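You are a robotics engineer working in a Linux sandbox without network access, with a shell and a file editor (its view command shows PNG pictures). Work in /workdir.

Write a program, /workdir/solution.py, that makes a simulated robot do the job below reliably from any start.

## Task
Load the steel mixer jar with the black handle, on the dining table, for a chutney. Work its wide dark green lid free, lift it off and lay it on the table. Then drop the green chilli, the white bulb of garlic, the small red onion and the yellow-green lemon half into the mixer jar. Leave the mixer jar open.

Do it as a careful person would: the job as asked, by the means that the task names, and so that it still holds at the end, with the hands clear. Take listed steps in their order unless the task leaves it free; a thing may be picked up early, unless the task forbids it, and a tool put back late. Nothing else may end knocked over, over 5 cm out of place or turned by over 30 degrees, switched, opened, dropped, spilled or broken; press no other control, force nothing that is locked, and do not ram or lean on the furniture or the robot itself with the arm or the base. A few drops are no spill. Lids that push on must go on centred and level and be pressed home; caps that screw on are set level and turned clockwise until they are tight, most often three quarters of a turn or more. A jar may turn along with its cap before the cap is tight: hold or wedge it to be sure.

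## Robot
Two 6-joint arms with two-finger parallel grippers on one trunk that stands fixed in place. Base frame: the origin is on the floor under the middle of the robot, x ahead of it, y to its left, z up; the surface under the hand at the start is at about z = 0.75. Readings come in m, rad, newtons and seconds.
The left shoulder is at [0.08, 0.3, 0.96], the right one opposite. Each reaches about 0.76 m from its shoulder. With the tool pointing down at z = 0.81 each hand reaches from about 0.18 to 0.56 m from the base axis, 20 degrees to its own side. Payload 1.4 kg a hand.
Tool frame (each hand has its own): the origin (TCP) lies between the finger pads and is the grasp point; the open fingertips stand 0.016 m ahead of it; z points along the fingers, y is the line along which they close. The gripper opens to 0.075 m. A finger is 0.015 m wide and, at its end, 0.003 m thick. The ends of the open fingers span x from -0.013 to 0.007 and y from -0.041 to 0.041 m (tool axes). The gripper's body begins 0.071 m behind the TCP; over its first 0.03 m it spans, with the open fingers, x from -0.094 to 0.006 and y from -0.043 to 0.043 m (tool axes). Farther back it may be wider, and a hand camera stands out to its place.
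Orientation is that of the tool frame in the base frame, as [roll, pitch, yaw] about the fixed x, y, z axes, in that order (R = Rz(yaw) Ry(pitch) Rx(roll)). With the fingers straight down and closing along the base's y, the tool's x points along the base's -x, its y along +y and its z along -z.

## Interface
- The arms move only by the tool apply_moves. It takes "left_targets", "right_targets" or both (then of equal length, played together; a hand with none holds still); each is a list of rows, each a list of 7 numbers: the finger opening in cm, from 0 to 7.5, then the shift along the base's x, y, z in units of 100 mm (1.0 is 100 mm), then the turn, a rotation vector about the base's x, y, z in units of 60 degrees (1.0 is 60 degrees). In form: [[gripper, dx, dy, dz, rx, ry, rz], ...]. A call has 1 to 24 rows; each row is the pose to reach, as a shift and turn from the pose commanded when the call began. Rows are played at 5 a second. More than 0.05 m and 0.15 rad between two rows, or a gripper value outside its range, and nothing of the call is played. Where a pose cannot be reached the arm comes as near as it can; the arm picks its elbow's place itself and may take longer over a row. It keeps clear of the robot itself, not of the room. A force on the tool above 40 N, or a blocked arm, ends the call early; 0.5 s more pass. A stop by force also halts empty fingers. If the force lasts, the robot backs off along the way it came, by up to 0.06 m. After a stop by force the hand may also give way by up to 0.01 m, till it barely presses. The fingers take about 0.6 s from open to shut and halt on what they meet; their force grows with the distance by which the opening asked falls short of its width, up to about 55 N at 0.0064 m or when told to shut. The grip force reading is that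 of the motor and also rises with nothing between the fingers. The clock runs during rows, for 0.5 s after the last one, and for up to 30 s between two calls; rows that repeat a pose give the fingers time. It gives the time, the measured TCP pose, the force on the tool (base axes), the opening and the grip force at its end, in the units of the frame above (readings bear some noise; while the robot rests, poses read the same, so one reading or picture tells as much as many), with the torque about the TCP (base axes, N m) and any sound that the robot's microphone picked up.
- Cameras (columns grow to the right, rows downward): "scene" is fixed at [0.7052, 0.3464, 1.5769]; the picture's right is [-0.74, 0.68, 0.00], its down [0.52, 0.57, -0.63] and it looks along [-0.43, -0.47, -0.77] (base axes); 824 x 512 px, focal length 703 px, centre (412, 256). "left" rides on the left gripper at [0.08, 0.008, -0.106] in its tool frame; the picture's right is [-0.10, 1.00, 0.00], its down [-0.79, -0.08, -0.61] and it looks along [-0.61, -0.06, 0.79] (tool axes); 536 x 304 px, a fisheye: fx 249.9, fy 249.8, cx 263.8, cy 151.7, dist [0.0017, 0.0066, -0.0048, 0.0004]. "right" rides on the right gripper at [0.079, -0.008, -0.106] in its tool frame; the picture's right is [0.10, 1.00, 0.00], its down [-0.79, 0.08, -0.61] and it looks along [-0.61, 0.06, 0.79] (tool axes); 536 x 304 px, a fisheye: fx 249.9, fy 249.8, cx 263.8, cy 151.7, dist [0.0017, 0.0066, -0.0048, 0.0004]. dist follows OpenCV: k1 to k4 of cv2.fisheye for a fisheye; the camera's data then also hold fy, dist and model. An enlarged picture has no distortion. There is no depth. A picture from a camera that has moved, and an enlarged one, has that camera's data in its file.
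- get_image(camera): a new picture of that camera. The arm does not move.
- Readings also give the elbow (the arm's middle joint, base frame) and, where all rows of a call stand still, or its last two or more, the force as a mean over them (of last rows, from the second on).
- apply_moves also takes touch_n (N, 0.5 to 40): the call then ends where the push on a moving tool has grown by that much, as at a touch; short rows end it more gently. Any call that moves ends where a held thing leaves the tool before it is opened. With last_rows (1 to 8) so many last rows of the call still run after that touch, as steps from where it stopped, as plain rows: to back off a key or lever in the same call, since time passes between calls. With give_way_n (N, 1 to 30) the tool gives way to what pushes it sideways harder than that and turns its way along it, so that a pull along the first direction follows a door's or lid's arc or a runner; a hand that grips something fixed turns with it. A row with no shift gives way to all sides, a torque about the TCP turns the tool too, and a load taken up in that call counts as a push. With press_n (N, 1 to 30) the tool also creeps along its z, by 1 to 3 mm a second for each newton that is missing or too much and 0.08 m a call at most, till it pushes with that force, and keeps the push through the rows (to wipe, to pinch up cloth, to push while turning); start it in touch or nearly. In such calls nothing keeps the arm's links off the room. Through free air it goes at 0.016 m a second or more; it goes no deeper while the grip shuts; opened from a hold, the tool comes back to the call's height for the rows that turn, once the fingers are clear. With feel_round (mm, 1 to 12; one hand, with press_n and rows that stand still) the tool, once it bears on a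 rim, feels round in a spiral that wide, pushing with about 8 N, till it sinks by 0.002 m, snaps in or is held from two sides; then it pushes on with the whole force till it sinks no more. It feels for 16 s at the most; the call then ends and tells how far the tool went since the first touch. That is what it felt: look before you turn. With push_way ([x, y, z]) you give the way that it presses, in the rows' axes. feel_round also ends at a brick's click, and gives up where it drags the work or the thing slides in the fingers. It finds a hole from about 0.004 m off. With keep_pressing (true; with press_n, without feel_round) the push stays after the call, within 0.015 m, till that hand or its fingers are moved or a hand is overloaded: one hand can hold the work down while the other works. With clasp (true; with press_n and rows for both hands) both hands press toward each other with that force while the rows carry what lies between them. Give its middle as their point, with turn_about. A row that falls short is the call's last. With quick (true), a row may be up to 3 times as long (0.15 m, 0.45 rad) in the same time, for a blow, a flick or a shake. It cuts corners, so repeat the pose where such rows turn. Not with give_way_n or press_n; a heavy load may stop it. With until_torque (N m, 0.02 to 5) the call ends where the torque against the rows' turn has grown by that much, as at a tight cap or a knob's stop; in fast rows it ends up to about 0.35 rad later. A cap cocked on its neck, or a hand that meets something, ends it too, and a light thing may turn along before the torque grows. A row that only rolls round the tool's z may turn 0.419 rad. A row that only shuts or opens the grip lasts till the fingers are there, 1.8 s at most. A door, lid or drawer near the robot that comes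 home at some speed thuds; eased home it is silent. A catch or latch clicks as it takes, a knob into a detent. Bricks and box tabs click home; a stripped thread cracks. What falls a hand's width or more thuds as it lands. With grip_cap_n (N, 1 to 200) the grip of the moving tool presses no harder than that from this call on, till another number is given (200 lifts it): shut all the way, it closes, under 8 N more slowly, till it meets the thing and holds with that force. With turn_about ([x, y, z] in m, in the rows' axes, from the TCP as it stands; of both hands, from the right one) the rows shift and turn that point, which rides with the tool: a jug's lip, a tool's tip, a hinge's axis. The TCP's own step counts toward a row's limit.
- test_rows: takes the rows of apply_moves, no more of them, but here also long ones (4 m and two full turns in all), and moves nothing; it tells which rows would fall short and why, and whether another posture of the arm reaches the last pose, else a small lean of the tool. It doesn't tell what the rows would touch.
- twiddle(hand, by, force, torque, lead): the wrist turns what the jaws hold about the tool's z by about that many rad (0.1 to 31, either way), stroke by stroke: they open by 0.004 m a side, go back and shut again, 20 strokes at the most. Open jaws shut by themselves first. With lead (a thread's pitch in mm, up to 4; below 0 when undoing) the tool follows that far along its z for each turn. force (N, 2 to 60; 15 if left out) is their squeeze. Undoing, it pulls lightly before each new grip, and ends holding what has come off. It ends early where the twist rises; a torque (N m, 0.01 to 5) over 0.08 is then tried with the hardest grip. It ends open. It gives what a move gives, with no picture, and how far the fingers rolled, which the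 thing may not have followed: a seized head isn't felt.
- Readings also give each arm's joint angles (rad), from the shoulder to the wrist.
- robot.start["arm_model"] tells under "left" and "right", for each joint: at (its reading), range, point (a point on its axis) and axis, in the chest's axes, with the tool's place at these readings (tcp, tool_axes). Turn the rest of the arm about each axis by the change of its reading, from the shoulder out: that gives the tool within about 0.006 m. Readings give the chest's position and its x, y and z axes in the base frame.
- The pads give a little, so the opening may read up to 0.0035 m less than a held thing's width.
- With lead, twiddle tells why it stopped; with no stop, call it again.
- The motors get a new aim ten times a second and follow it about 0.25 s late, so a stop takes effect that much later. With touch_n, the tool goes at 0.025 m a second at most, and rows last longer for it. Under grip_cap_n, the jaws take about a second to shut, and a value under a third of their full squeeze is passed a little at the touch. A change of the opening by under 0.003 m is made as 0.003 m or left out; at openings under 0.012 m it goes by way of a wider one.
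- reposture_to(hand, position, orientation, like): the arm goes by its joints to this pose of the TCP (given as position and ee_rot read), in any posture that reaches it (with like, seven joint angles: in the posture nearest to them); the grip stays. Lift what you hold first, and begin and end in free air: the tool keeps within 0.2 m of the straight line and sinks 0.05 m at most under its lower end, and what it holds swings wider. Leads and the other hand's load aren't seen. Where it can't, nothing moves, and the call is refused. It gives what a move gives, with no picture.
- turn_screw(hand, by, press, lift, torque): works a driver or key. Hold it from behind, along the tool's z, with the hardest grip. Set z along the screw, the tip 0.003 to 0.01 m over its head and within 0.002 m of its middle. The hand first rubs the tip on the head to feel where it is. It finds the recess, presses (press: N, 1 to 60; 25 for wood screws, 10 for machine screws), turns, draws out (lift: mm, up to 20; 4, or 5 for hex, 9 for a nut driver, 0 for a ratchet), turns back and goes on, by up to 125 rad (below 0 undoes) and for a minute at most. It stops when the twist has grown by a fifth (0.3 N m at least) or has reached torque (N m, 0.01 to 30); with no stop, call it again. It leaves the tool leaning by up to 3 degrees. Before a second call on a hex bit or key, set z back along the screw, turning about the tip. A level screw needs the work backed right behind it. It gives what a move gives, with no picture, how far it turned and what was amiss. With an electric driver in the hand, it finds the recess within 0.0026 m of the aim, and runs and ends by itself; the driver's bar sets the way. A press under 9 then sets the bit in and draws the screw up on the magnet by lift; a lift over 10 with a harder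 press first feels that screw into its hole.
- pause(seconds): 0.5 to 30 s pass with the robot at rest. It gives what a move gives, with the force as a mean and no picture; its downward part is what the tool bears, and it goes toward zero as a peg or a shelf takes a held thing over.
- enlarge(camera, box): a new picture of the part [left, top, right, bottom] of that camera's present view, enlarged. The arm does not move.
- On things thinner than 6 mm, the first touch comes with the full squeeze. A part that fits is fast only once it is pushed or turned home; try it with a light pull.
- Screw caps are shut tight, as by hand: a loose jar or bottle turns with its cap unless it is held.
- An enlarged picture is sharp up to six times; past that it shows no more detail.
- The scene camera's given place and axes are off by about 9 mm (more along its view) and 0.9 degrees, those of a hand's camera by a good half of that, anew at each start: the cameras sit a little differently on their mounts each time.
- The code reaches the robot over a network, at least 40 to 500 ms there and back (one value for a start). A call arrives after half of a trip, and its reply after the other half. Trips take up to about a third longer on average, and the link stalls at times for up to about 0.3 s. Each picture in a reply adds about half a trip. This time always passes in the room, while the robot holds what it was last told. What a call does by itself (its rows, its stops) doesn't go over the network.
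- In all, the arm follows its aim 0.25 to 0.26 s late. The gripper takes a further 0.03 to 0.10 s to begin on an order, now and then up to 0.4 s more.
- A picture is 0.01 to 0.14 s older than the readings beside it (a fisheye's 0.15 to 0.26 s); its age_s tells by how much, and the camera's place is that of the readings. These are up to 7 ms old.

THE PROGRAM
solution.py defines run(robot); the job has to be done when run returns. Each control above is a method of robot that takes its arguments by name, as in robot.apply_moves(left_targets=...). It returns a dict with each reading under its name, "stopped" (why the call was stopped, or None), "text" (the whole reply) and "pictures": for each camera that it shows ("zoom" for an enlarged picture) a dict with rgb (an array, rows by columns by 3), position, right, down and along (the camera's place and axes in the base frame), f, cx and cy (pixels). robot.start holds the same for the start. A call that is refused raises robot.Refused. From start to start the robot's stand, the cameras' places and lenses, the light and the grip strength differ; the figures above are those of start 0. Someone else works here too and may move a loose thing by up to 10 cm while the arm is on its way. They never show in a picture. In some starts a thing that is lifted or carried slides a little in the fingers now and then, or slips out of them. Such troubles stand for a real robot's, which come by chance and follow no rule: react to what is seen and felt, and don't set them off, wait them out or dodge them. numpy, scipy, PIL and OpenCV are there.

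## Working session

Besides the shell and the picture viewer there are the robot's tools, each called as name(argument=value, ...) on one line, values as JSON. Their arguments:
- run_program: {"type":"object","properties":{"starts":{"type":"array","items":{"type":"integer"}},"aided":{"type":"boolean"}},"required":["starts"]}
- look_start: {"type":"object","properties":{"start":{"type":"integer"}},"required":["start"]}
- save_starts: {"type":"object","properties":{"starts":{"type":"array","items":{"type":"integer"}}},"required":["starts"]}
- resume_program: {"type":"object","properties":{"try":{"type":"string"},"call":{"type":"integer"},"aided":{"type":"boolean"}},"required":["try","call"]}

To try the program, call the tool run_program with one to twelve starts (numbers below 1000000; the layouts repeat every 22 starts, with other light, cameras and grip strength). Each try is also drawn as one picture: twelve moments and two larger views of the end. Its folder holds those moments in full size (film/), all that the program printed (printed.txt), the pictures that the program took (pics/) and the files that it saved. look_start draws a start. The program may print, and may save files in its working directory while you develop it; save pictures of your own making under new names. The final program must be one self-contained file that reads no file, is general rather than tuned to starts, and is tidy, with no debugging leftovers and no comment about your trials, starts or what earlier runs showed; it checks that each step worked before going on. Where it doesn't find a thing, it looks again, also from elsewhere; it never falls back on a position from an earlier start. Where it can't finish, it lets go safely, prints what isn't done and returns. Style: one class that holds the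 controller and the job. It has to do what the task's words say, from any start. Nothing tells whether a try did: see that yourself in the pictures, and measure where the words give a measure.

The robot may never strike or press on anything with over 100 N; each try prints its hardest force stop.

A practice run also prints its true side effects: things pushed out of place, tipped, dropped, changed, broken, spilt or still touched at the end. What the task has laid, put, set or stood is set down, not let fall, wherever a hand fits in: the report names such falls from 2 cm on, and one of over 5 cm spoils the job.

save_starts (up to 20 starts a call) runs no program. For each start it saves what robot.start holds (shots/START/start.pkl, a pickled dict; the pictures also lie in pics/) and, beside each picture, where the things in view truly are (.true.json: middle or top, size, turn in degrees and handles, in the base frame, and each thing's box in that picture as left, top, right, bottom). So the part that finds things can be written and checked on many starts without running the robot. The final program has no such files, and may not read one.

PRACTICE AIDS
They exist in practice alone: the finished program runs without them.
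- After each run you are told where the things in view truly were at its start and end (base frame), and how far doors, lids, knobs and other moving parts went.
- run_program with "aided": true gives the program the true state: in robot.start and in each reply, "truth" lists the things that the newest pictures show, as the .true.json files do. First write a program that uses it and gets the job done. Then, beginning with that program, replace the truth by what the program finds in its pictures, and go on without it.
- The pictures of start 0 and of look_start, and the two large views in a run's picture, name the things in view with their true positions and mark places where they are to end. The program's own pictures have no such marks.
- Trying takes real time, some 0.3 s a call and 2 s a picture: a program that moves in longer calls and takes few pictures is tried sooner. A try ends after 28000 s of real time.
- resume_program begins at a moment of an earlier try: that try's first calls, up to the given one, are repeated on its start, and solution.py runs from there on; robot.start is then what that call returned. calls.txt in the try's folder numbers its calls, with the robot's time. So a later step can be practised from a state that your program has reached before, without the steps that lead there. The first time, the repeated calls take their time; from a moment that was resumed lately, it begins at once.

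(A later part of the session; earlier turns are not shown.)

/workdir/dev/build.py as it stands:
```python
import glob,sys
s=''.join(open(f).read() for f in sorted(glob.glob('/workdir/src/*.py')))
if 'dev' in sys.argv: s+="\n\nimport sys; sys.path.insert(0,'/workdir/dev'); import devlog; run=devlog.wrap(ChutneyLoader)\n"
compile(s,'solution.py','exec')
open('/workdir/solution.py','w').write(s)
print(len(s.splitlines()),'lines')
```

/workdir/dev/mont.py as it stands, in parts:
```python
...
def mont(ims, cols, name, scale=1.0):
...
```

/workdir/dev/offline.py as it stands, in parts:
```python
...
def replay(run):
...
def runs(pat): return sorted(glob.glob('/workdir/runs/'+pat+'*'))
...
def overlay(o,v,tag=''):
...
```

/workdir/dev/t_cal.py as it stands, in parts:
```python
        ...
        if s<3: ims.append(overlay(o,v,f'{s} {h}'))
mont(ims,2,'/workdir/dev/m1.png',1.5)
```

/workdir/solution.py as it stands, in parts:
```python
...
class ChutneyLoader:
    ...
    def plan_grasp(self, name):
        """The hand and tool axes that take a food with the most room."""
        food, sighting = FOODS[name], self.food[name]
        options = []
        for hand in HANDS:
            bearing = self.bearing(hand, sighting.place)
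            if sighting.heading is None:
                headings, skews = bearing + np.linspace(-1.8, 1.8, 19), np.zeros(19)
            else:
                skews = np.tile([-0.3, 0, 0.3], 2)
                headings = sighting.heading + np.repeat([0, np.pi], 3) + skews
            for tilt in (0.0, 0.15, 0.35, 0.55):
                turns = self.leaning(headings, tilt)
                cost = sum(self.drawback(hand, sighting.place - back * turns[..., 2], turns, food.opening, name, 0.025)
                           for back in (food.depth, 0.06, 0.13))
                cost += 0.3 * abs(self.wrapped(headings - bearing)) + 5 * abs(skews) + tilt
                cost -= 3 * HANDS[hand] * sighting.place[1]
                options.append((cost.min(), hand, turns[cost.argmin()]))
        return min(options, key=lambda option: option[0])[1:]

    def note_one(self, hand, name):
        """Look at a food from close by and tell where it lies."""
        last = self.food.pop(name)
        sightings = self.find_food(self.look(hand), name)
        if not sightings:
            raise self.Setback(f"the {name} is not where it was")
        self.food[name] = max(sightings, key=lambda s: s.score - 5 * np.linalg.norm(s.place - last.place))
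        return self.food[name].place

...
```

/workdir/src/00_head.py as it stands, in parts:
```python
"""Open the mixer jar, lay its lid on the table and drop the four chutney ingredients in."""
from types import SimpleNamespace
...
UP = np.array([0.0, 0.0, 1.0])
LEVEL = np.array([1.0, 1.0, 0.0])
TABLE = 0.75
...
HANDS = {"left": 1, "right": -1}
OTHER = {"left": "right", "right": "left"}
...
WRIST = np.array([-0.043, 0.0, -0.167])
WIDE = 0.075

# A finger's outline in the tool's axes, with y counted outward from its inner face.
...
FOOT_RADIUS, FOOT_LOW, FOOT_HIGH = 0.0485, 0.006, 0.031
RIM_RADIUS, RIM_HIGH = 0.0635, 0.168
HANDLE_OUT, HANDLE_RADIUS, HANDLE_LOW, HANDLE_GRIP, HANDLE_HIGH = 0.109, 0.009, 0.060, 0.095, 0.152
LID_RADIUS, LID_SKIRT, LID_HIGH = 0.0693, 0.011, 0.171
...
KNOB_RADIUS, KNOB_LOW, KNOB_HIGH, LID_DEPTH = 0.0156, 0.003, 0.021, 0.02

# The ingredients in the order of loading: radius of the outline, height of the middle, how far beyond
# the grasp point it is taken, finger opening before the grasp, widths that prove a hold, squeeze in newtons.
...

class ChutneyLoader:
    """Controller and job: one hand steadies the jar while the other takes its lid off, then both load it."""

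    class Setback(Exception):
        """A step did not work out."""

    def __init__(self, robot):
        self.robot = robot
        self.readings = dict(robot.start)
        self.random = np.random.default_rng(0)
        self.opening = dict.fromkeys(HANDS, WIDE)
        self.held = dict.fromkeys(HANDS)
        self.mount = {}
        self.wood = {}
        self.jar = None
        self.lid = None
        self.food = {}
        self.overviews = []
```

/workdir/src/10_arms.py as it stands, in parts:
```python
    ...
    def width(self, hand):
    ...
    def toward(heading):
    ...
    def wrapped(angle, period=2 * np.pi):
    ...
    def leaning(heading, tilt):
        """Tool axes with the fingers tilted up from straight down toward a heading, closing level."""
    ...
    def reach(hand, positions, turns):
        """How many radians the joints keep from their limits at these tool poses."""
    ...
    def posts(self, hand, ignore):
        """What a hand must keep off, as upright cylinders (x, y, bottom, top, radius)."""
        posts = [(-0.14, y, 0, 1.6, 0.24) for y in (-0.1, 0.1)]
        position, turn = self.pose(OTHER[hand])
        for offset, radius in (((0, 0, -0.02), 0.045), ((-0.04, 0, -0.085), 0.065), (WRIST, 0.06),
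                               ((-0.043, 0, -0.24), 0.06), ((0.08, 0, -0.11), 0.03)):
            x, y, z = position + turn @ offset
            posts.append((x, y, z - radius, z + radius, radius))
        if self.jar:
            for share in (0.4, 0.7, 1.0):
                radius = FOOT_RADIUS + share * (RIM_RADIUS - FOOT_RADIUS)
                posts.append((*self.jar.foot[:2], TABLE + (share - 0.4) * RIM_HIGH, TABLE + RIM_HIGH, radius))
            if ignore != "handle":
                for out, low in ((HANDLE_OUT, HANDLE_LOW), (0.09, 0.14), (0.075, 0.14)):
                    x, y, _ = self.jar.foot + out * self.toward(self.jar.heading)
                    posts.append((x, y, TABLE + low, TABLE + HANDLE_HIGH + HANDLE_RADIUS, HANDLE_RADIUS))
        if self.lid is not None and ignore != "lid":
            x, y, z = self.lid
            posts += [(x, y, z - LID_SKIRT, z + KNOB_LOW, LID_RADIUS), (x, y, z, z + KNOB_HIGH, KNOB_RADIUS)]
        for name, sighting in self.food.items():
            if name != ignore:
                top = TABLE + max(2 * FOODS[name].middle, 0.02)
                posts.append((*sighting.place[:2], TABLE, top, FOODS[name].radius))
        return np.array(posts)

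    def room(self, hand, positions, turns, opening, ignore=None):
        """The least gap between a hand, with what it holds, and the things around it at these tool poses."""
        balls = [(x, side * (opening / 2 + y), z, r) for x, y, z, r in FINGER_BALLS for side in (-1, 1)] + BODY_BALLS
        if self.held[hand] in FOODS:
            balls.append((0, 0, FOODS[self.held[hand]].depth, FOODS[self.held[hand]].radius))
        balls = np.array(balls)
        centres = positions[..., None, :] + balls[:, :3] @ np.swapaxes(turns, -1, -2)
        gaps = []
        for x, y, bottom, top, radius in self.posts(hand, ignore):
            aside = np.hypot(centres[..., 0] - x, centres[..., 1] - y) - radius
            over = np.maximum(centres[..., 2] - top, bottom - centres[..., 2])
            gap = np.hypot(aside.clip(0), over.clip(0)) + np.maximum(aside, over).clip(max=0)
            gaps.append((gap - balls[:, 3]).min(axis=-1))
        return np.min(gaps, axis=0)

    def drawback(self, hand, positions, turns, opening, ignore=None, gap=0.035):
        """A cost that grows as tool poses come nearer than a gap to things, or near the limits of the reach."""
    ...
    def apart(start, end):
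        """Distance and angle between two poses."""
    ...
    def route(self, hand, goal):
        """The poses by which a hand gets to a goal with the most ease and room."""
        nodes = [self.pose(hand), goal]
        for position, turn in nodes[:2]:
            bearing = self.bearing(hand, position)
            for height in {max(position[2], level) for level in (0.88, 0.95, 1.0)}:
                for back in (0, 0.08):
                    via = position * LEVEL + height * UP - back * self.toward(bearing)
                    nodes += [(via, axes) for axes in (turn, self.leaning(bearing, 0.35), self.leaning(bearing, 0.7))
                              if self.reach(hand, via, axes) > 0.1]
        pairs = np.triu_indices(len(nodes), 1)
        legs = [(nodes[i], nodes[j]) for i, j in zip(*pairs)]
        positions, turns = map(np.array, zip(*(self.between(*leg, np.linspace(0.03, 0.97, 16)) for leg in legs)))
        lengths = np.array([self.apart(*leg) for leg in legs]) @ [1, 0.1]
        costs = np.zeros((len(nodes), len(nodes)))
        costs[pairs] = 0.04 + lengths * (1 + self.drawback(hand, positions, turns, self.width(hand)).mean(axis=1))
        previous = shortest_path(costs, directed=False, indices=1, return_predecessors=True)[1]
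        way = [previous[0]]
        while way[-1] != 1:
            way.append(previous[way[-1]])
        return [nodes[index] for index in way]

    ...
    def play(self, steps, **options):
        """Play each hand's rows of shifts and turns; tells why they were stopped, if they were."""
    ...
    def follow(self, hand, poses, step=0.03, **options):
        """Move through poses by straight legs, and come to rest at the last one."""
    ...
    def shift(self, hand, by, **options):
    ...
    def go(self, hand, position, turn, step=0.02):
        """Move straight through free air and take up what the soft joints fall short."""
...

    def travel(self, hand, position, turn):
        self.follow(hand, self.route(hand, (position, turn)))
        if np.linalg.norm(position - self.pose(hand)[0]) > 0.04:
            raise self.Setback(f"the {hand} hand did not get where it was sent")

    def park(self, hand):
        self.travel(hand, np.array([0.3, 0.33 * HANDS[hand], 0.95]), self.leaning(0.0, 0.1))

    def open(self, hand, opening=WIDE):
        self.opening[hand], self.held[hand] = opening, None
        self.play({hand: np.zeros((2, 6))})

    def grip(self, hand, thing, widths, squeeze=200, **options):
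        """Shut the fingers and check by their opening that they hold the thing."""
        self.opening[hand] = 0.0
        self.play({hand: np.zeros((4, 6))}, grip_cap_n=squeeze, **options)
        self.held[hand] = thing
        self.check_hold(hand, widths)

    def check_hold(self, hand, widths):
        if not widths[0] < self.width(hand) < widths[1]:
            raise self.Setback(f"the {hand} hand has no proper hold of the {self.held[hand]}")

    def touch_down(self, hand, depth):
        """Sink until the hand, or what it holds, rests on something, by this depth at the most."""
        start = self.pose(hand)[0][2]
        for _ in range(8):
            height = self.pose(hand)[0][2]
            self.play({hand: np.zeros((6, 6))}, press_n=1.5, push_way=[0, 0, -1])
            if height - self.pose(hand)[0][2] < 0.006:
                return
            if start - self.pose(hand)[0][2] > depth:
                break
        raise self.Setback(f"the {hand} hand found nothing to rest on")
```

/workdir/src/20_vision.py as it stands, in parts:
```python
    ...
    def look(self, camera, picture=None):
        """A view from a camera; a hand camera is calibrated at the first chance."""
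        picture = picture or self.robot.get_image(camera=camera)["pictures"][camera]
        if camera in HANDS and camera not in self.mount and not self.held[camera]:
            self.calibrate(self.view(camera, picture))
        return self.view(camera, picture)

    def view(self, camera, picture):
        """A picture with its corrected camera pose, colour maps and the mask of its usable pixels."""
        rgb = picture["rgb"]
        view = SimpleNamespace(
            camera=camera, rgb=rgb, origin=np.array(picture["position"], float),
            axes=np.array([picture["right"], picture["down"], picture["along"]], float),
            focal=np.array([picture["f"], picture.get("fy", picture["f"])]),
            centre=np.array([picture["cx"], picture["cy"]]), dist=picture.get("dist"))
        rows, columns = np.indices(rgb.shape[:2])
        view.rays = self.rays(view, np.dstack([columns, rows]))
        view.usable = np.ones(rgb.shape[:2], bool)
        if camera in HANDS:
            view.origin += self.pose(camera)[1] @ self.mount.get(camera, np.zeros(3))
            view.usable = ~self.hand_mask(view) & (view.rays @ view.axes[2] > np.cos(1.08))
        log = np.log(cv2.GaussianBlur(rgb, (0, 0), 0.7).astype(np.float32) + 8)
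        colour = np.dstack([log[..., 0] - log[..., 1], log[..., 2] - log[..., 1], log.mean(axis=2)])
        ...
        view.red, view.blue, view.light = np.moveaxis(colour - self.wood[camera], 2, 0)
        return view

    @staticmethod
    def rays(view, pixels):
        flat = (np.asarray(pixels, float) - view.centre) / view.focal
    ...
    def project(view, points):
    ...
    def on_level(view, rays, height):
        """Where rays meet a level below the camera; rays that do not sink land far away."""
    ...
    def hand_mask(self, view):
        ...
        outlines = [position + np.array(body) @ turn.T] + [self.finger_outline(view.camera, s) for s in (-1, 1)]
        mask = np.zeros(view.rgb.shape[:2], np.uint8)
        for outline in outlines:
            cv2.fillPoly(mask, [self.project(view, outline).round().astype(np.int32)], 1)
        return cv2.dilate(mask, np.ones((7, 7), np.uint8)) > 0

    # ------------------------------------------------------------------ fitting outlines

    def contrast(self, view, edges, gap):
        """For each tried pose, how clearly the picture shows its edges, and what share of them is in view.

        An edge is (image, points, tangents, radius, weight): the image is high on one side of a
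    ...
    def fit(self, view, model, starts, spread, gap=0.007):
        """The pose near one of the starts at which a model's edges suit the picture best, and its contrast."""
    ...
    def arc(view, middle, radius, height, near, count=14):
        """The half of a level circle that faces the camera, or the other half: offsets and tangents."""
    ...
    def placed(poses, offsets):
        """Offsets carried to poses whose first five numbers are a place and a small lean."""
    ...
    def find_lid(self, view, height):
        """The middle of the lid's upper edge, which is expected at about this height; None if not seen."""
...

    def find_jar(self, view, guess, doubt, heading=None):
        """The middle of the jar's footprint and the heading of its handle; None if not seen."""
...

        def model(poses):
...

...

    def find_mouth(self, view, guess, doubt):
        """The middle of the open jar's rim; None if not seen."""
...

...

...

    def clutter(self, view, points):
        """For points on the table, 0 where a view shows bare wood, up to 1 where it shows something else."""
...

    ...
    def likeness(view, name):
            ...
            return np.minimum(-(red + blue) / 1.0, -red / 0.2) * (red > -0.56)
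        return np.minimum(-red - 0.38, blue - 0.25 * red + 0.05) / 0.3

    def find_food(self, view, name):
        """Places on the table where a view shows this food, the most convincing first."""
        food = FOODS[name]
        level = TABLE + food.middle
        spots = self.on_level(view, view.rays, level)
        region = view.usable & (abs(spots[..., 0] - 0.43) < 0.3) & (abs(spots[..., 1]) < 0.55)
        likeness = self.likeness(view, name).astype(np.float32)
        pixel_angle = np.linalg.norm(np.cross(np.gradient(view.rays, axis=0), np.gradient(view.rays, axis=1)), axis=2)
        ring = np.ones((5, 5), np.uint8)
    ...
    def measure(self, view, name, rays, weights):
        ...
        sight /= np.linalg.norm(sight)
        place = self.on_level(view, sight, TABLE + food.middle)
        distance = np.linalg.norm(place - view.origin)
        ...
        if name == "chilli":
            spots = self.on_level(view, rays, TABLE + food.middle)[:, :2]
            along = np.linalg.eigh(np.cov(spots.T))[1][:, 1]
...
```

```bash
cd /workdir && python - <<'EOF'
import re
def sub(p,a,b,n=1):
    s=open(p).read(); assert a in s,(p,a); open(p,'w').write(s.replace(a,b) if n==0 else s.replace(a,b,n))
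def between(p,a,b,new):
    s=open(p).read(); i=s.index(a); j=s.index(b,i) if b else len(s); open(p,'w').write(s[:i]+new+s[j:])
H='src/00_head.py'; A='src/10_arms.py'; V='src/20_vision.py'
between(H,"# The ingredients in the order","class ChutneyLoader",'''KNOB_TILT = 0.78

# The ingredients in the order of loading: the radius of the outline and the height of its middle.
FOODS = {
    "chilli": SimpleNamespace(radius=0.034, middle=0.005),
    "garlic": SimpleNamespace(radius=0.021, middle=0.017),
    "onion": SimpleNamespace(radius=0.025, middle=0.022),
    "lemon": SimpleNamespace(radius=0.019, middle=0.004),
}
# For all that is gripped: the opening beforehand, the least and most opening of a hold, and the squeeze in newtons.
GRIPS = {
    "handle": SimpleNamespace(opening=0.06, least=0.012, most=0.026, squeeze=200),
    "lid": SimpleNamespace(opening=WIDE, least=0.025, most=0.036, squeeze=200),
    "chilli": SimpleNamespace(opening=0.05, least=0.0025, most=0.02, squeeze=12),
    "garlic": SimpleNamespace(opening=WIDE, least=0.024, most=0.054, squeeze=15),
    "onion": SimpleNamespace(opening=WIDE, least=0.034, most=0.066, squeeze=15),
    "lemon": SimpleNamespace(opening=WIDE, least=0.014, most=0.048, squeeze=12),
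}


''')
sub(H,"WIDE = 0.075\n","WIDE, TIP = 0.075, 0.016\n")
sub(H,'''        self.mount = {}
''','''        self.way_out = dict.fromkeys(HANDS)
        self.table = dict.fromkeys(HANDS, TABLE)
        self.mount = {}
''')
sub(H,'''        self.overviews = []
''','''        self.decoys = []
        self.overviews = []
''')
between(A,"        if self.held[hand] in FOODS:","        gaps = []",'''        if self.held[hand] in FOODS:
            balls.append((0, 0, TIP - FOODS[self.held[hand]].middle, FOODS[self.held[hand]].radius))
        elif self.held[hand] == "lid":
            edge = 0.06 * self.toward(np.arange(12) * np.pi / 6) - 0.03 * UP
            balls += [(*point, 0.012) for point in edge @ self.leaning(0.0, KNOB_TILT)]
        balls = np.array(balls)
        centres = positions[..., None, :] + balls[:, :3] @ np.swapaxes(turns, -1, -2)
''')
sub(A,'if self.lid is not None and ignore != "lid":','if self.lid is not None and "lid" not in self.held.values():')
sub(A,"posts = [(-0.14, y, 0, 1.6, 0.24) for y in (-0.1, 0.1)]","posts = [(-0.14, y, 0, 0.88, 0.25) for y in (-0.3, -0.1, 0.1, 0.3)] + [(0, 0, 0, 1.6, 0.07)]")
between(A,"        for position, turn in nodes[:2]:","        pairs = np.triu",'''        tilts = [KNOB_TILT] if self.held[hand] == "lid" else [0.35, 0.7]
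        for position, turn in nodes[:2]:
            bearing = self.bearing(hand, position)
            turns = [turn, *self.leaning(bearing, np.array(tilts))]
            for height in {max(position[2], level) for level in (0.88, 0.95, 1.0)}:
                for back in (0, 0.08):
                    via = position * LEVEL + height * UP - back * self.toward(bearing)
                    nodes += [(via, axes) for axes in turns if self.reach(hand, via, axes) > 0.1]
''')
between(A,"    def travel(self",None,'''    def travel(self, hand, position, turn):
        """Move to a pose round whatever is in the way."""
        self.withdraw(hand)
        if max(np.divide(self.apart(self.pose(hand), (position, turn)), (0.015, 0.08))) > 1:
            self.follow(hand, self.route(hand, (position, turn)))
        if np.linalg.norm(position - self.pose(hand)[0]) > 0.04:
            raise self.Setback(f"the {hand} hand did not get where it was sent")

    def close_in(self, hand, target, turn, offsets, locate, tolerance):
        """Step up to a target by these offsets from it, locating it anew after each step."""
        self.travel(hand, target + offsets[0], turn)
        for step in range(1, len(offsets) + 2):
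            expected, target = target, locate()
            if np.linalg.norm(target - expected) > 0.03:
                raise self.Setback("the target is not where it was")
            if step >= len(offsets) and np.linalg.norm(target + offsets[-1] - self.pose(hand)[0]) < tolerance:
                break
            self.way_out[hand] = (target + offsets[0], turn)
            self.go(hand, target + offsets[min(step, len(offsets) - 1)], turn)

    def withdraw(self, hand):
        """Back a hand out of a tight place by the way it came."""
        way_out, self.way_out[hand] = self.way_out[hand], None
        if way_out:
            self.follow(hand, [way_out], step=0.02)

    def park(self, hand):
        self.travel(hand, np.array([0.3, 0.33 * HANDS[hand], 0.95]), self.leaning(0.0, 0.1))

    def touch_down(self, hand, force, depth):
        """Sink until the hand, or what it holds, rests on something, by this depth at the most."""
        start = self.pose(hand)[0][2]
        while start - self.pose(hand)[0][2] < depth:
            height = self.pose(hand)[0][2]
            self.play({hand: np.zeros((6, 6))}, press_n=force, push_way=[0, 0, -1])
            if height - self.pose(hand)[0][2] < 0.005:
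                return
        raise self.Setback(f"the {hand} hand found nothing to rest on")

    def grip(self, hand, thing):
        self.opening[hand], self.held[hand] = 0.0, thing
        self.play({hand: np.zeros((4, 6))}, grip_cap_n=GRIPS[thing].squeeze)
        self.check_hold(hand)

    def holds(self, hand):
        thing = self.held[hand]
        return thing is not None and GRIPS[thing].least < self.width(hand) < GRIPS[thing].most

    def check_hold(self, hand):
        if not self.holds(hand):
            raise self.Setback(f"the {hand} hand has no hold of the {self.held[hand]}")

    def release(self, hand):
        self.opening[hand], self.held[hand] = min(WIDE, max(self.width(hand) + 0.028, 0.05)), None
        self.play({hand: np.zeros((2, 6))})

''')
sub(V,'''        if camera in HANDS:
            view.origin +=''','''        view.table = self.table.get(camera, TABLE)
        if camera in HANDS:
            view.origin +=''')
sub(V,'''        mask = np.zeros(view.rgb.shape[:2], np.uint8)
        for outline in outlines:
            cv2.fillPoly(mask, [self.project(view, outline).round().astype(np.int32)], 1)
''','''        mask = np.zeros(view.rgb.shape[:2], np.uint8)
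        for outline in outlines:
            cv2.fillPoly(mask, [self.project(view, outline).round().astype(np.int32)], 1)
        if self.held[view.camera] in FOODS:
            food, half = FOODS[self.held[view.camera]], self.width(view.camera) / 2 + 0.005
            sphere = Rotation.create_group("I").apply([0.2, 0.4, 0.9])
            load = sphere * [1.25 * food.radius, half, half] + [0, 0, TIP - food.middle]
            pixels = self.project(view, position + load @ turn.T).round().astype(np.int32)
            cv2.fillConvexPoly(mask, cv2.convexHull(pixels), 1)
''')
between(V,"    def find_jar(self","    def clutter(self",'''    def foot_edges(self, view, poses):
        post = np.outer(np.linspace(FOOT_LOW + 0.004, FOOT_HIGH - 0.004, 4), UP)
        upper, upper_way = self.arc(view, poses, FOOT_RADIUS, FOOT_HIGH, True)
        lower, lower_way = self.arc(view, poses, FOOT_RADIUS, FOOT_LOW, True)
        return [(view.black, self.placed(poses, upper), -upper_way, 0.0, 1.0),
                (view.black, self.placed(poses, lower), lower_way, 0.0, 0.5),
                (view.black, self.placed(poses, post), UP, FOOT_RADIUS, 0.4),
                (view.black, self.placed(poses, post), -UP, FOOT_RADIUS, 0.4)]

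    def handle_edges(self, view, poses):
        tube = np.array([(HANDLE_OUT, z) for z in np.linspace(HANDLE_LOW + 0.004, HANDLE_HIGH - 0.025, 10)]
                        + [(HANDLE_OUT - 0.006, HANDLE_HIGH - 0.007), (HANDLE_OUT - 0.02, HANDLE_HIGH)])
        points = self.placed(poses, tube[:, :1] * self.toward(poses[:, 5])[:, None] + tube[:, 1:] * UP)
        way, end = np.gradient(points, axis=1), points[:, :1] - 0.004 * UP
        return [(view.black, points, way, HANDLE_RADIUS, 0.8), (view.black, points, -way, HANDLE_RADIUS, 0.8),
                (view.black, end, np.cross(end - view.origin, UP), 0.002, 0.2)]

    def find_foot(self, view, guess, doubt):
        """The middle of the jar's footprint; None if not seen."""
        starts = [*guess[:2], TABLE, 0, 0] + self.random.normal(0, 1, (4000, 5)) * [doubt, doubt, 0.004, 0, 0]
        pose, score = self.fit(view, lambda poses: self.foot_edges(view, poses), starts, [0.007, 0.007, 0.003, 0.01, 0.01])
        return pose[:3] if score > 0.35 else None

    def find_jar(self, view, guess, heading=None):
        """The jar's footprint near a guess, the heading of its handle and where that is gripped; None if not seen."""
        starts = [*guess[:2], TABLE, 0, 0, heading or 0] + self.random.normal(0, 1, (4000, 6)) * [
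            0.012, 0.012, 0.008, 0, 0, 3.0 if heading is None else 0.15]
        pose, score = self.fit(view, lambda poses: self.foot_edges(view, poses) + self.handle_edges(view, poses),
                               starts, [0.007, 0.007, 0.006, 0.04, 0.04, 0.1])
        sides = [self.contrast(view, [edge], 0.002)[0][0] for edge in self.handle_edges(view, pose[None])[:2]]
        if score < 0.45 or min(sides) < 0.3:
            return None
        grip = self.placed(pose[None], HANDLE_OUT * self.toward(pose[5]) + HANDLE_GRIP * UP)[0, 0]
        return SimpleNamespace(foot=pose[:3], heading=self.wrapped(pose[5]), grip=grip)

    def find_mouth(self, view, guess):
        """The middle of the open jar's rim near a guess; None if not seen."""
        steel = (np.clip(self.likeness(view, "steel"), 0, 1) + 0.4 * view.light).astype(np.float32)

        def model(poses):
            near, near_way = self.arc(view, poses, RIM_RADIUS, 0.0, True, 20)
            far, far_way = self.arc(view, poses, RIM_RADIUS, 0.0, False, 30)
            return [(steel, self.placed(poses, near), near_way, 0.0, 1.0), (steel, self.placed(poses, far), far_way, 0.0, 1.0)]

        starts = [*guess, 0, 0] + self.random.normal(0, 1, (3000, 5)) * [0.025, 0.025, 0.008, 0, 0]
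        pose, score = self.fit(view, model, starts, [0.006, 0.006, 0.005, 0.04, 0.04])
        return pose[:3] if score > 0.35 else None

''')
sub(V,'''        return view

    @staticmethod
    def rays''','''        view.black = np.clip(-1.3 * view.light - 0.65 * view.red, 0, 2).astype(np.float32)
        return view

    @staticmethod
    def rays''')
sub(V,'''        return np.minimum(-red - 0.38,''','''        if name == "steel":
            return np.minimum(1.5 * blue - 2.3 * red, 1) - 2 * np.maximum(abs(1.5 * red + 2.3 * blue) - 0.25, 0)
        return np.minimum(-red - 0.38,''')
sub(V,"level = TABLE + food.middle","level = view.table + food.middle")
sub(V,"self.on_level(view, sight, TABLE + food.middle)","self.on_level(view, sight, view.table + food.middle)")
sub(V,"self.on_level(view, rays, TABLE + food.middle)","self.on_level(view, rays, view.table + food.middle)")
sub(V,'''        likeness = self.likeness(view, name).astype(np.float32)
''','''        if self.jar and view.origin[2] > TABLE + RIM_HIGH:
            off_axis = self.on_level(view, view.rays, TABLE + RIM_HIGH) - self.jar.foot
            region &= np.hypot(off_axis[..., 0], off_axis[..., 1]) > RIM_RADIUS + 0.02 * (view.camera not in HANDS)
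        likeness = self.likeness(view, name).astype(np.float32)
''')
EOF
cat > dev/t_mouth.py <<'EOF'
from offline import *
ims=[]
for run in runs(sys.argv[1]):
  for o,v,e,T in replay(run):
    if 'mixer jar' in T:
        t=T['mixer jar']; J=np.array(t['centre'])-0.027*o.toward(np.radians(t['yaw'])); J[2]=0.918
    if 'drop' in e['tag']:
        m=o.find_mouth(v,J+[0.015,-0.01,0]); s=o.last[0][1]
        im=overlay(o,v,str(e['i'])); im[~v.usable]=im[~v.usable]//2+np.array([0,0,90],np.uint8); ims.append(im[:200])
        f=o.find_foot(v,J+[0.05,0.05,0],0.05)
        print(e['i'],e['cam'],(o.pose(e['cam'])[0]-J)*1000,None if m is None else (m-J)*1000,round(s,2),'foot',None if f is None else (f-J)[:2]*1000,round(o.last[0][1],2))
mont(ims[:21],3,'/workdir/dev/m1.png')
EOF
cd dev && python t_mouth.py 007
```

```text
21 left [-130.9   75.8   50.5] [13.1 -3.2  6.8] 0.54 foot None 0.21
28 left [-134.4   81.4   54. ] [29.7 -8.7 -5.4] 0.5 foot None 0.23
29 left [-45.1  27.7  75.4] [-3.9 -2.2 13.3] 0.81 foot None 0.23
30 left [ 6.2 -5.2 74.5] [-2.  -6.2 11.7] 0.67 foot None 0.11
31 left [ 5.9 -5.6 26.7] [-3.9 -4.1 10.2] 0.8 foot None 0.23
32 left [ 4.9 -4.4 89.1] [-1.8 -7.  13.7] 0.66 foot None 0.07
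37 right [-107.8  -85.3   50.4] None 0.23 foot [ -6.9 -15.6] 0.45
38 right [-58.2 -50.7  65.4] [ -8.6 -13.9  -0. ] 0.82 foot None 0.24
39 right [ -4.2 -14.3  60.5] [-5.9 -8.9  2.3] 0.7 foot None 0.16
40 right [ -5.2 -15.7  11.9] [-4.4 -7.3 -0. ] 0.77 foot None 0.09
41 right [ -4.3 -15.9  63.2] [-6.4 -9.2  2.7] 0.76 foot None 0.1
46 right [-122.7  -92.9   52.3] None 0.17 foot [ -8.5 -20.5] 0.48
47 right [-60.6 -55.3  65.9] [ -7.8 -15.    0.7] 0.81 foot None 0.27
48 right [ -6.4 -19.4  62.3] [-6.2 -9.5  2.6] 0.71 foot None 0.15
49 right [ -6.8 -20.3  11.8] [-4.3 -7.8  0.9] 0.75 foot None 0.08
50 right [ -3.9 -18.5  75.3] [-6.6 -9.   2.2] 0.72 foot None 0.15
55 right [-121.1 -100.    55.6] [-17.5  12.9  -1.5] 0.39 foot [ -9.3 -19. ] 0.47
56 right [-57.1 -53.4  59.8] [ -9.6 -13.   -0.2] 0.81 foot None 0.25
57 right [ -8.1 -18.1  60.7] [-7.4 -7.7  2.3] 0.73 foot None 0.15
58 right [ -7.4 -17.9   6.5] [-5.7 -7.3  0.3] 0.79 foot None 0.09
59 right [ -6.9 -18.2  66. ] [-7.2 -8.1  2.3] 0.78 foot None 0.16
```

View /workdir/dev/m1.png

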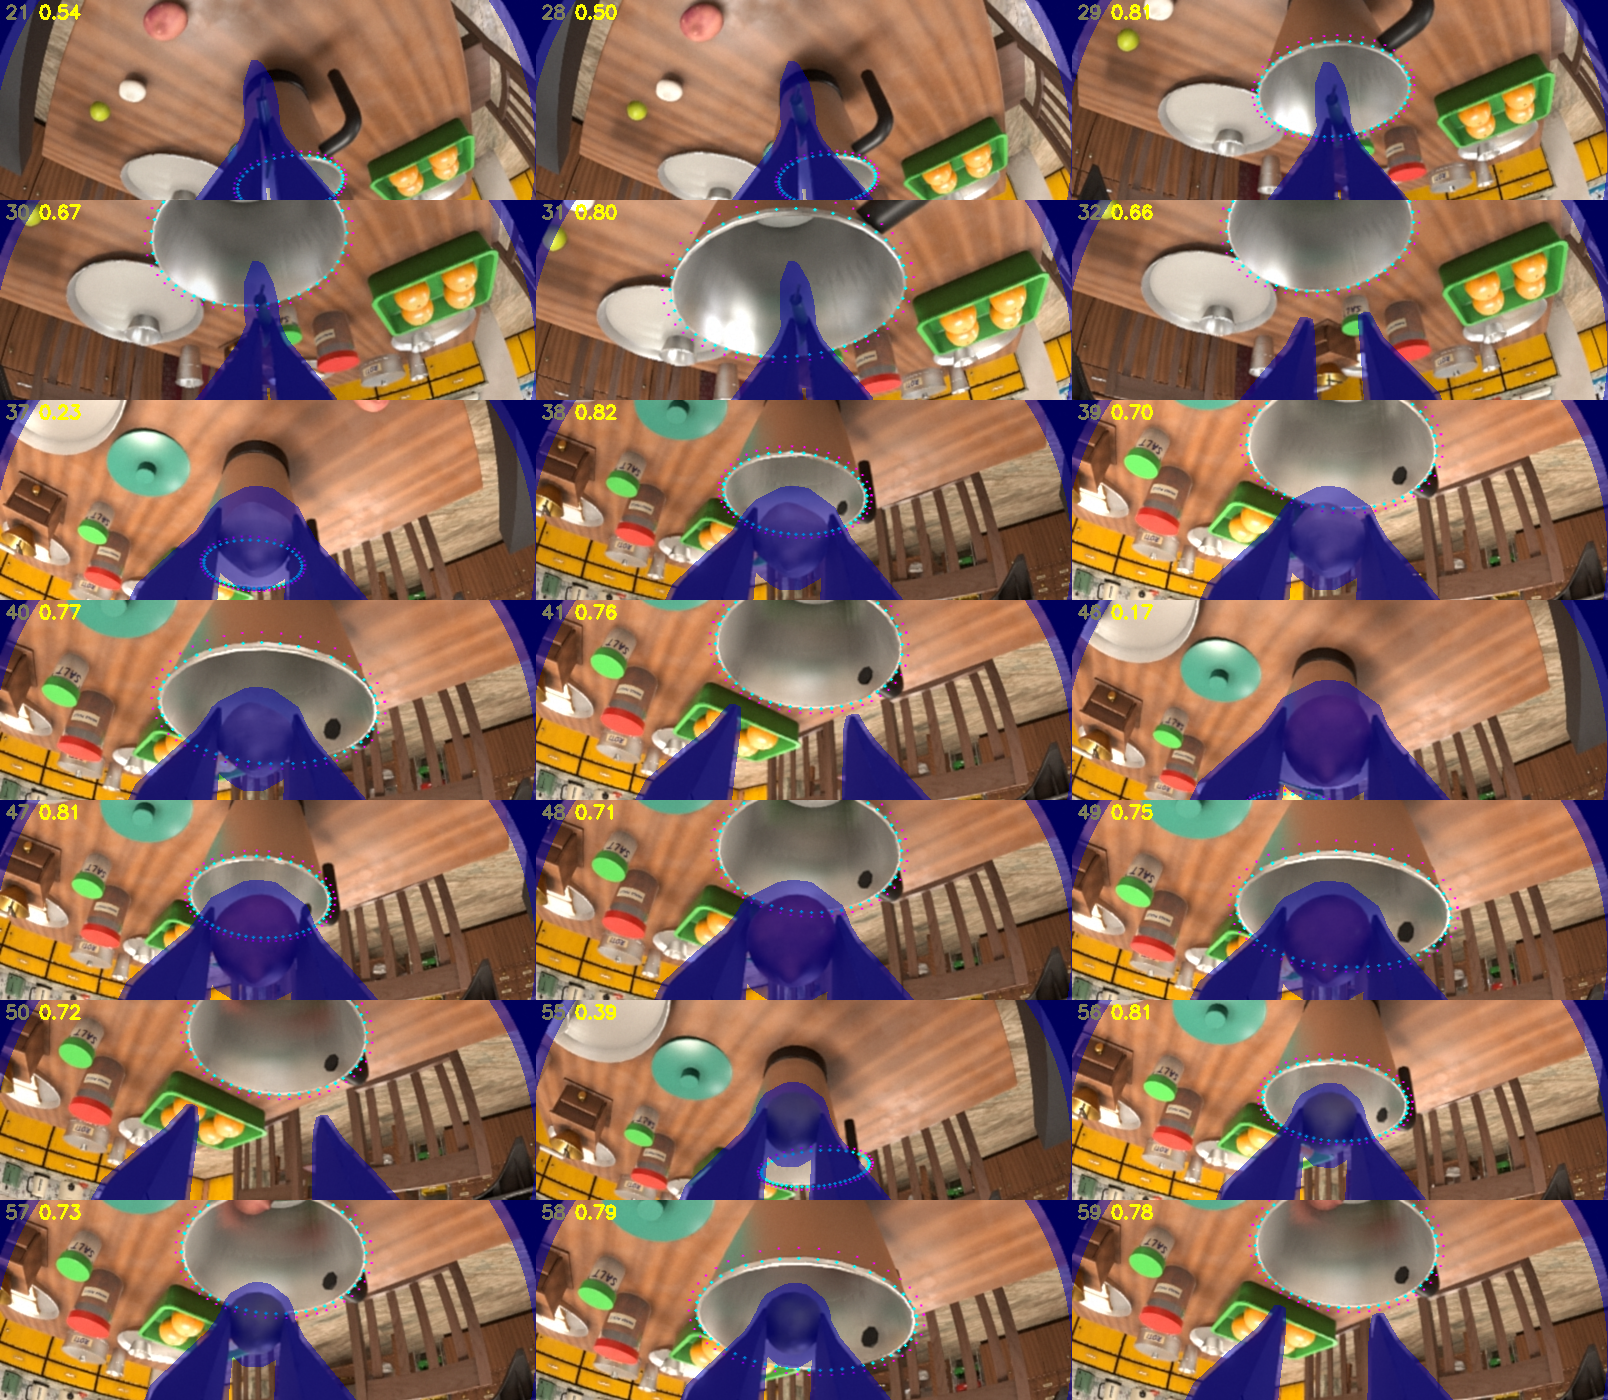

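```bash
cd /workdir && cat > dev/ed.py <<'EOF'
H='/workdir/src/00_head.py'; A='/workdir/src/10_arms.py'; V='/workdir/src/20_vision.py'; J='/workdir/src/30_job.py'
def sub(p,a,b,n=1):
    s=open(p).read(); assert a in s,(p,a); open(p,'w').write(s.replace(a,b) if n==0 else s.replace(a,b,n))
def between(p,a,b,new):
    s=open(p).read(); i=s.index(a); j=s.index(b,i) if b else len(s); open(p,'w').write(s[:i]+new+s[j:])
EOF
cd dev && python - <<'EOF'
from ed import *
between(V,"    def find_foot(self","    def find_jar(self","")
sub(V,"def find_mouth(self, view, guess):","def find_mouth(self, view, guess, doubt):")
sub(V,"(3000, 5)) * [0.025, 0.025, 0.008, 0, 0]","(4000, 5)) * [doubt, doubt, 0.008, 0, 0]")
sub(V,'''[0.006, 0.006, 0.005, 0.04, 0.04])
        return pose[:3] if score > 0.35 else None''','''[0.006, 0.006, 0.005, 0.04, 0.04])
        return pose[:3] if score > 0.55 else None''')
sub(V,"return pose[:3] if score > 0.35 else None","return SimpleNamespace(place=pose[:3], score=score) if score > 0.42 else None")
sub(H,'''        self.overviews = []
''','''        self.overviews = []
        self.done = set()
''')
EOF
cat > ../src/30_job.py <<'EOF'

    # ------------------------------------------------------------------ looking around

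    def lookouts(self, hands=HANDS):
        """Views of the table: from the scene camera, then from hands that go where they see much of it."""
        free = [hand for hand in HANDS if self.held[hand] != "handle"]
        for hand in free:
            self.park(hand)
        yield self.look("scene")
        for hand in (hand for hand in hands if hand in free):
            side = HANDS[hand]
            for x, y, z, heading, tilt in ((0.28, 0.16, 0.97, 0.35, 0.0), (0.42, 0.19, 0.99, 0.2, 0.35)):
                self.travel(hand, np.array([x, side * y, z]), self.leaning(-side * heading, tilt))
                yield self.look(hand)
            self.park(hand)

    def least_tilt(self, hand, position):
        """The tool axes nearest to upright, but leaning outward, with which a hand reaches a position."""
        turns = self.leaning(self.bearing(hand, position), np.linspace(0.35, 1.05, 15))
        return turns[np.argmax(self.reach(hand, position, turns).clip(max=0.15))]

    def face_jar(self, hand):
        """A view of the whole jar and the table around it."""
        position = self.jar.foot * LEVEL + 0.97 * UP - 0.14 * self.toward(self.bearing(hand, self.jar.foot))
        self.park(OTHER[hand])
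        self.travel(hand, position, self.least_tilt(hand, position))
        return self.look(hand)

    def survey(self):
        """Note the closed jar, the food and the bare parts of the table."""
        self.overviews = [self.look(hand, self.robot.start["pictures"][hand]) for hand in HANDS]
        for view in self.lookouts(["right"]):
            self.overviews.append(view)
            self.note_closed_jar(view)
        for name in FOODS:
            sightings = [sighting for view in self.overviews for sighting in self.find_food(view, name)]
            support = [sum(other.score for other in sightings if np.linalg.norm(other.place - one.place) < 0.05)
                       - one.distance for one in sightings]
            if sightings:
                self.food[name] = sightings[np.argmax(support)]

    def note_closed_jar(self, view):
        lid = self.find_lid(view, TABLE + LID_HIGH)
        if lid:
            self.lid = lid.place
            self.jar = SimpleNamespace(foot=lid.place * LEVEL + TABLE * UP, heading=None)
        return lid

    def search_handle(self):
        """Find the jar anew, with the heading of its handle."""
        if not any(self.note_closed_jar(view) for view in self.lookouts()):
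            raise self.Setback("the mixer jar is nowhere to be seen")
        for camera in (*HANDS, "scene"):
            view = self.face_jar(camera) if camera in HANDS else self.look(camera)
            self.overviews.append(view)
            jar = self.find_jar(view, self.jar.foot)
            if jar:
                self.jar = jar
                return
        raise self.Setback("the jar's handle is nowhere to be seen")

    def search_lid(self):
        """Find the lid anew, be it on the jar or on the table."""
        self.lid = None
        for view in self.lookouts():
            lids = [self.find_lid(view, TABLE + height) for height in (LID_HIGH, LID_DEPTH)]
            on_jar = lids[0] and np.linalg.norm((lids[0].place - self.jar.foot) * LEVEL) < RIM_RADIUS
            lid = max(filter(None, lids[0 if on_jar else 1:]), key=lambda lid: lid.score, default=None)
            if lid:
                self.lid = lid.place
                return
        raise self.Setback("the lid is nowhere to be seen")

    def search_mouth(self):
        """Find the open jar anew."""
        for view in self.lookouts():
            mouth = self.find_mouth(view, self.jar.foot * LEVEL + (TABLE + RIM_HIGH) * UP, 0.06)
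            if mouth is not None:
                self.jar.foot = mouth - RIM_HIGH * UP
                return

    def spot_food(self, view, name):
        """Note a food if a view shows it plainly, at a place where a close look has not failed before."""
        for sighting in self.find_food(view, name):
            if sighting.score > 0.5 and all(np.linalg.norm(sighting.place - decoy) > 0.03 for decoy in self.decoys):
                self.food[name] = sighting
                return True
        return False

    def locate_handle(self, hand):
        jar = self.find_jar(self.look(hand), self.jar.foot, self.jar.heading)
        if not jar:
            self.jar.heading = None
            raise self.Setback("the jar's handle is not where it was")
        self.jar, self.lid = jar, jar.foot + LID_HIGH * UP
        return jar.grip

    def locate_knob(self, hand):
        lid = self.find_lid(self.look(hand), self.lid[2])
        self.lid = lid and lid.place
        if not lid:
            raise self.Setback("the lid is not where it was")
        return lid.place + KNOB_HIGH * UP

    def locate_food(self, hand, name):
        last = self.food.pop(name)
        sightings = self.find_food(self.look(hand), name)
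        sighting = max(sightings, key=lambda one: one.score - 5 * np.linalg.norm(one.place - last.place), default=None)
        if not sighting:
            if not self.way_out[hand]:
                self.decoys.append(last.place)
            raise self.Setback(f"the {name} is not where it was")
        self.food[name] = sighting
        if sighting.heading is not None and abs(self.wrapped(sighting.heading - last.heading, np.pi)) > 0.3:
            raise self.Setback(f"the {name} does not lie as it did")
        return sighting.place

    def locate_mouth(self, hand):
        self.check_hold(hand)
        mouth = self.find_mouth(self.look(hand), self.jar.foot + RIM_HIGH * UP, 0.03)
        if mouth is None:
            self.search_mouth()
            raise self.Setback("the jar's mouth is not where it was")
        self.jar.foot = mouth - RIM_HIGH * UP
        return mouth

    # ------------------------------------------------------------------ opening the jar

    def hold_jar(self):
        """Grip the jar's handle, square to it, with the hand that has the most room there."""
        if not self.jar or self.jar.heading is None:
            self.search_handle()
        swerves, tilts = (grid.ravel() for grid in np.meshgrid(np.linspace(-0.9, 0.9, 19), (0.75, 0.85)))
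        ways = self.toward(self.jar.heading + np.pi + swerves)
        turns = self.leaning(self.jar.heading + np.pi + swerves, tilts)
        opening = GRIPS["handle"].opening
        costs = {hand: 5 * abs(swerves) - tilts + sum(
            self.drawback(hand, self.jar.grip + offset, turns, opening, "handle", 0.02)
            for offset in (0 * ways, 0.04 * UP - 0.11 * ways)) for hand in HANDS}
        hand = min(HANDS, key=lambda hand: costs[hand].min())
        way, turn = ways[costs[hand].argmin()], turns[costs[hand].argmin()]
        self.park(OTHER[hand])
        self.opening[hand] = opening
        offsets = [0.04 * UP - 0.11 * way, -0.045 * way, 0.003 * way]
        self.close_in(hand, self.jar.grip, turn, offsets, lambda: self.locate_handle(hand), 0.004)
        self.grip(hand, "handle")
        return hand

    def take_knob(self, hand):
        bearing = self.bearing(hand, self.lid)
        way, turn = self.toward(bearing), self.leaning(bearing, KNOB_TILT)
        self.opening[hand] = GRIPS["lid"].opening
        offsets = [0.05 * UP - 0.08 * way, 0.022 * UP - 0.04 * way, -0.002 * UP - 0.005 * way]
        self.close_in(hand, self.lid + KNOB_HIGH * UP, turn, offsets, lambda: self.locate_knob(hand), 0.004)
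        self.grip(hand, "lid")

    def work_lid_free(self, holder, lifter):
        """Draw the knob up and the handle down in small steps, keeping the jar in its place, till the lid gives."""
        rest = {hand: self.pose(hand) for hand in HANDS}
        drift = strain = dict.fromkeys(HANDS, np.zeros(3))
        free = False
        for _ in range(30):
            steps = {hand: -0.6 * drift[hand] * LEVEL for hand in HANDS}
            steps[lifter][2] = 0.01 if drift[lifter][2] < 0.015 else 0.003
            steps[holder][2] = -np.clip(0.004 + 0.7 * drift[holder][2], 0, 0.012)
            strain = {hand: strain[hand] + steps[hand] for hand in HANDS}
            stopped = self.play({hand: [[*steps[hand], 0, 0, 0]] for hand in HANDS})
            drift = {hand: self.pose(hand)[0] - rest[hand][0] for hand in HANDS}
            free = self.readings["heard"] == "pop" or drift[lifter][2] - drift[holder][2] > 0.035
            if free or stopped or not all(map(self.holds, HANDS)):
                break
        print("pull", _, self.readings["heard"], stopped, *((strain[h] * 1000).round() for h in HANDS), *((drift[h] * 1000).round() for h in HANDS))
        free = free and all(map(self.holds, HANDS))
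        if not stopped:
            self.play({hand: np.outer([0.25, 0.5, 0.75, 1], [*(-strain[hand]), 0, 0, 0])
                       for hand in ([holder] if free else HANDS)})
        if stopped or not free:
            for hand in filter(self.holds, HANDS):
                self.follow(hand, [rest[hand]])
        if not free:
            self.release(lifter)
            raise self.Setback("the lid did not come free")
        self.way_out[lifter] = (rest[lifter][0] + 0.05 * UP, rest[lifter][1])

    def free_spot(self, hand):
        """A bare spot on the table, wide enough for the lid, that a hand gets to with ease."""
        xs, ys = np.meshgrid(np.arange(0.34, 0.8, 0.01), np.arange(-0.3, 0.3, 0.01))
        spots = np.column_stack([xs.ravel(), ys.ravel(), np.full(xs.size, TABLE)])
        rings = np.array([radius * self.toward(angle) for radius in (0.025, 0.05, 0.07, 0.085, 0.1, 0.115)
                          for angle in np.arange(0, 2 * np.pi, 0.2)])
        clutter = np.min([self.clutter(view, spots[:, None] + rings) for view in self.overviews], axis=0)
        cost = clutter @ np.where(np.linalg.norm(rings, axis=1) < 0.09, 0.5, 0.15)
        cost += 5 * np.linalg.norm(spots - self.jar.foot, axis=1)
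        turns = self.leaning(self.bearing(hand, spots), KNOB_TILT)
        cost += sum(self.drawback(hand, spots + height * UP, turns, self.width(hand), gap=0.05)
                    for height in (0.04, 0.13, 0.22))
        return spots[np.argmin(cost)]

    def set_down(self, hand):
        """Lay what a hand holds on a bare spot of the table, and tell where."""
        self.withdraw(hand)
        spot = self.free_spot(hand)
        turn = self.leaning(self.bearing(hand, spot), KNOB_TILT)
        self.travel(hand, spot + 0.06 * UP, turn)
        self.check_hold(hand)
        self.way_out[hand] = (spot + 0.09 * UP - 0.08 * turn[:, 2] * LEVEL, turn)
        self.touch_down(hand, 2.0, 0.08)
        self.release(hand)
        self.withdraw(hand)
        return spot

    def remove_lid(self):
        """Take the lid off, steadying the jar by its handle, and lay it on the table."""
        if "lid" not in self.held.values():
            if self.lid is None and self.jar:
                self.search_lid()
            on_jar = self.lid is None or self.lid[2] > TABLE + RIM_HIGH / 2
            holder = self.hand_with("handle") or on_jar and self.hold_jar()
            lifter = OTHER[holder] if holder else "left" if self.lid[1] > 0 else "right"
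            self.take_knob(lifter)
            if on_jar:
                self.work_lid_free(holder, lifter)
        lifter, self.lid = self.hand_with("lid"), None
        self.lid = self.set_down(lifter) + LID_DEPTH * UP
        self.locate_knob(lifter)

    def let_go_of_jar(self):
        hand = self.hand_with("handle")
        if hand:
            self.release(hand)
            self.withdraw(hand)
            self.jar = self.find_jar(self.look(hand), self.jar.foot, self.jar.heading) or self.jar

    # ------------------------------------------------------------------ loading the jar

    def plan_grasp(self, name):
        """The hand and tool axes that take a food with the most room."""
        place, heading = self.food[name].place, self.food[name].heading
        options = []
        for hand, side in HANDS.items():
            bearing = self.bearing(hand, place)
            skews = np.zeros(19) if heading is None else np.tile([-0.3, 0, 0.3], 2)
            headings = bearing + np.linspace(-1.8, 1.8, 19) if heading is None else heading + np.repeat([0, np.pi], 3)
            for tilt in (0.0, 0.15, 0.35, 0.55):
                turns = self.leaning(headings + skews, tilt)
                cost = sum(self.drawback(hand, place - back * turns[..., 2], turns, GRIPS[name].opening, name, 0.025)
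                           for back in (TIP - FOODS[name].middle, 0.06, 0.13))
                cost += 0.3 * abs(self.wrapped(headings - bearing)) + 5 * abs(skews) + 2 * tilt - 3 * side * place[1]
                options.append((cost.min(), hand, turns[cost.argmin()]))
        return min(options, key=lambda option: option[0])[1:]

    def pick(self, name):
        """Set the fingertips on the table either side of a food, grip it and lift it."""
        hand, turn = self.plan_grasp(name)
        along = turn[:, 2]
        offset = -(TIP + FOODS[name].middle / along[2]) * along
        self.park(OTHER[hand])
        self.opening[hand] = GRIPS[name].opening
        offsets = [-0.13 * along, -0.075 * along, offset + 0.018 * UP]
        self.close_in(hand, self.food[name].place, turn, offsets, lambda: self.locate_food(hand, name), 0.005)
        for last in (False, False, True):
            self.touch_down(hand, 3.5, 0.05)
            position, axes = self.pose(hand)
            self.table[hand] = (position + axes @ [0.005, 0, TIP])[2]
            miss = (self.locate_food(hand, name) + offset - position) * LEVEL
            print(name, "miss", (miss @ axes * 1000).round(), "table", round(self.table[hand], 4))
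            if last or np.linalg.norm(miss @ axes / [0.005, 0.01, 0.005]) < 1:
                break
            self.shift(hand, 0.022 * UP)
            self.go(hand, position + miss + 0.012 * UP, turn)
        self.grip(hand, name)
        self.way_out[hand] = (self.pose(hand)[0] - 0.08 * along, turn)
        self.withdraw(hand)
        self.check_hold(hand)
        self.decoys.clear()
        del self.food[name]

    def drop(self, hand):
        """Let a food go in the jar's mouth."""
        mouth = self.jar.foot + RIM_HIGH * UP
        way, turn = self.toward(self.bearing(hand, mouth)), self.least_tilt(hand, mouth + 0.05 * UP)
        offsets = [0.065 * UP - 0.05 * way, 0.01 * UP]
        self.close_in(hand, mouth, turn, offsets, lambda: self.locate_mouth(hand), 0.012)
        self.check_hold(hand)
        self.release(hand)
        self.withdraw(hand)

    def load(self, name):
        """Bring a food into the jar, and see that it has not ended up beside it."""
        if not self.hand_with(name):
            if name not in self.food and not any(self.spot_food(view, name) for view in self.lookouts()):
                if name in self.done:
                    return
                raise self.Setback(f"the {name} is nowhere to be seen")
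            self.done.discard(name)
            self.pick(name)
        hand = self.hand_with(name)
        try:
            self.drop(hand)
        finally:
            if not self.holds(hand) and np.linalg.norm((self.pose(hand)[0] - self.jar.foot) * LEVEL) < 0.08:
                self.done.add(name)
        if self.spot_food(self.face_jar(hand), name):
            raise self.Setback(f"the {name} seems to lie beside the jar")

    # ------------------------------------------------------------------ the job

    def hand_with(self, thing):
        return next((hand for hand in HANDS if self.held[hand] == thing), None)

    def attempt(self, step, *arguments, tries=8):
        """Try a step till it works; after a setback, hands that hold nothing open and back away."""
        for _ in range(tries):
            try:
                for hand in HANDS:
                    if self.held[hand] and not self.holds(hand):
                        self.release(hand)
                    if not self.held[hand]:
                        self.withdraw(hand)
                step(*arguments)
                return True
            except (self.Setback, self.robot.Refused) as setback:
                print(f"Setback: {setback}.")
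        return False

    def clear_hands(self):
        """Set down whatever is still held, and take both hands out of the way."""
        for hand in HANDS:
            if self.held[hand] not in (None, "handle"):
                self.set_down(hand)
        self.let_go_of_jar()
        for hand in HANDS:
            self.park(hand)

    def check_table(self):
        """Look over the whole table for food that is still outside the jar."""
        for view in self.lookouts():
            for name in self.done & set(FOODS) - set(self.food):
                self.spot_food(view, name)

    def run(self):
        self.attempt(self.survey)
        if self.attempt(self.remove_lid):
            self.done.add("lid")
            self.attempt(self.let_go_of_jar)
            for name in FOODS:
                if not self.attempt(self.load, name):
                    self.attempt(self.clear_hands)
            self.attempt(self.check_table)
            for name in FOODS:
                if name in self.done and name in self.food:
                    self.attempt(self.load, name)
        self.attempt(self.clear_hands)
        missing = [name for name in FOODS if name not in self.done]
        if "lid" not in self.done:
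            print("Not done: the lid has not been laid on the table.")
        if missing:
            print(f"Not done: not in the jar: {', '.join(missing)}.")
        else:
            print("Done: the lid lies on the table and all four ingredients are in the open jar.")


def run(robot):
    ChutneyLoader(robot).run()
EOF
python - <<'EOF'
from ed import *
sub(A,'if ignore != "handle":','if ignore != "handle" and self.jar.heading is not None:')
EOF
python build.py dev
```

```text
983 lines
```

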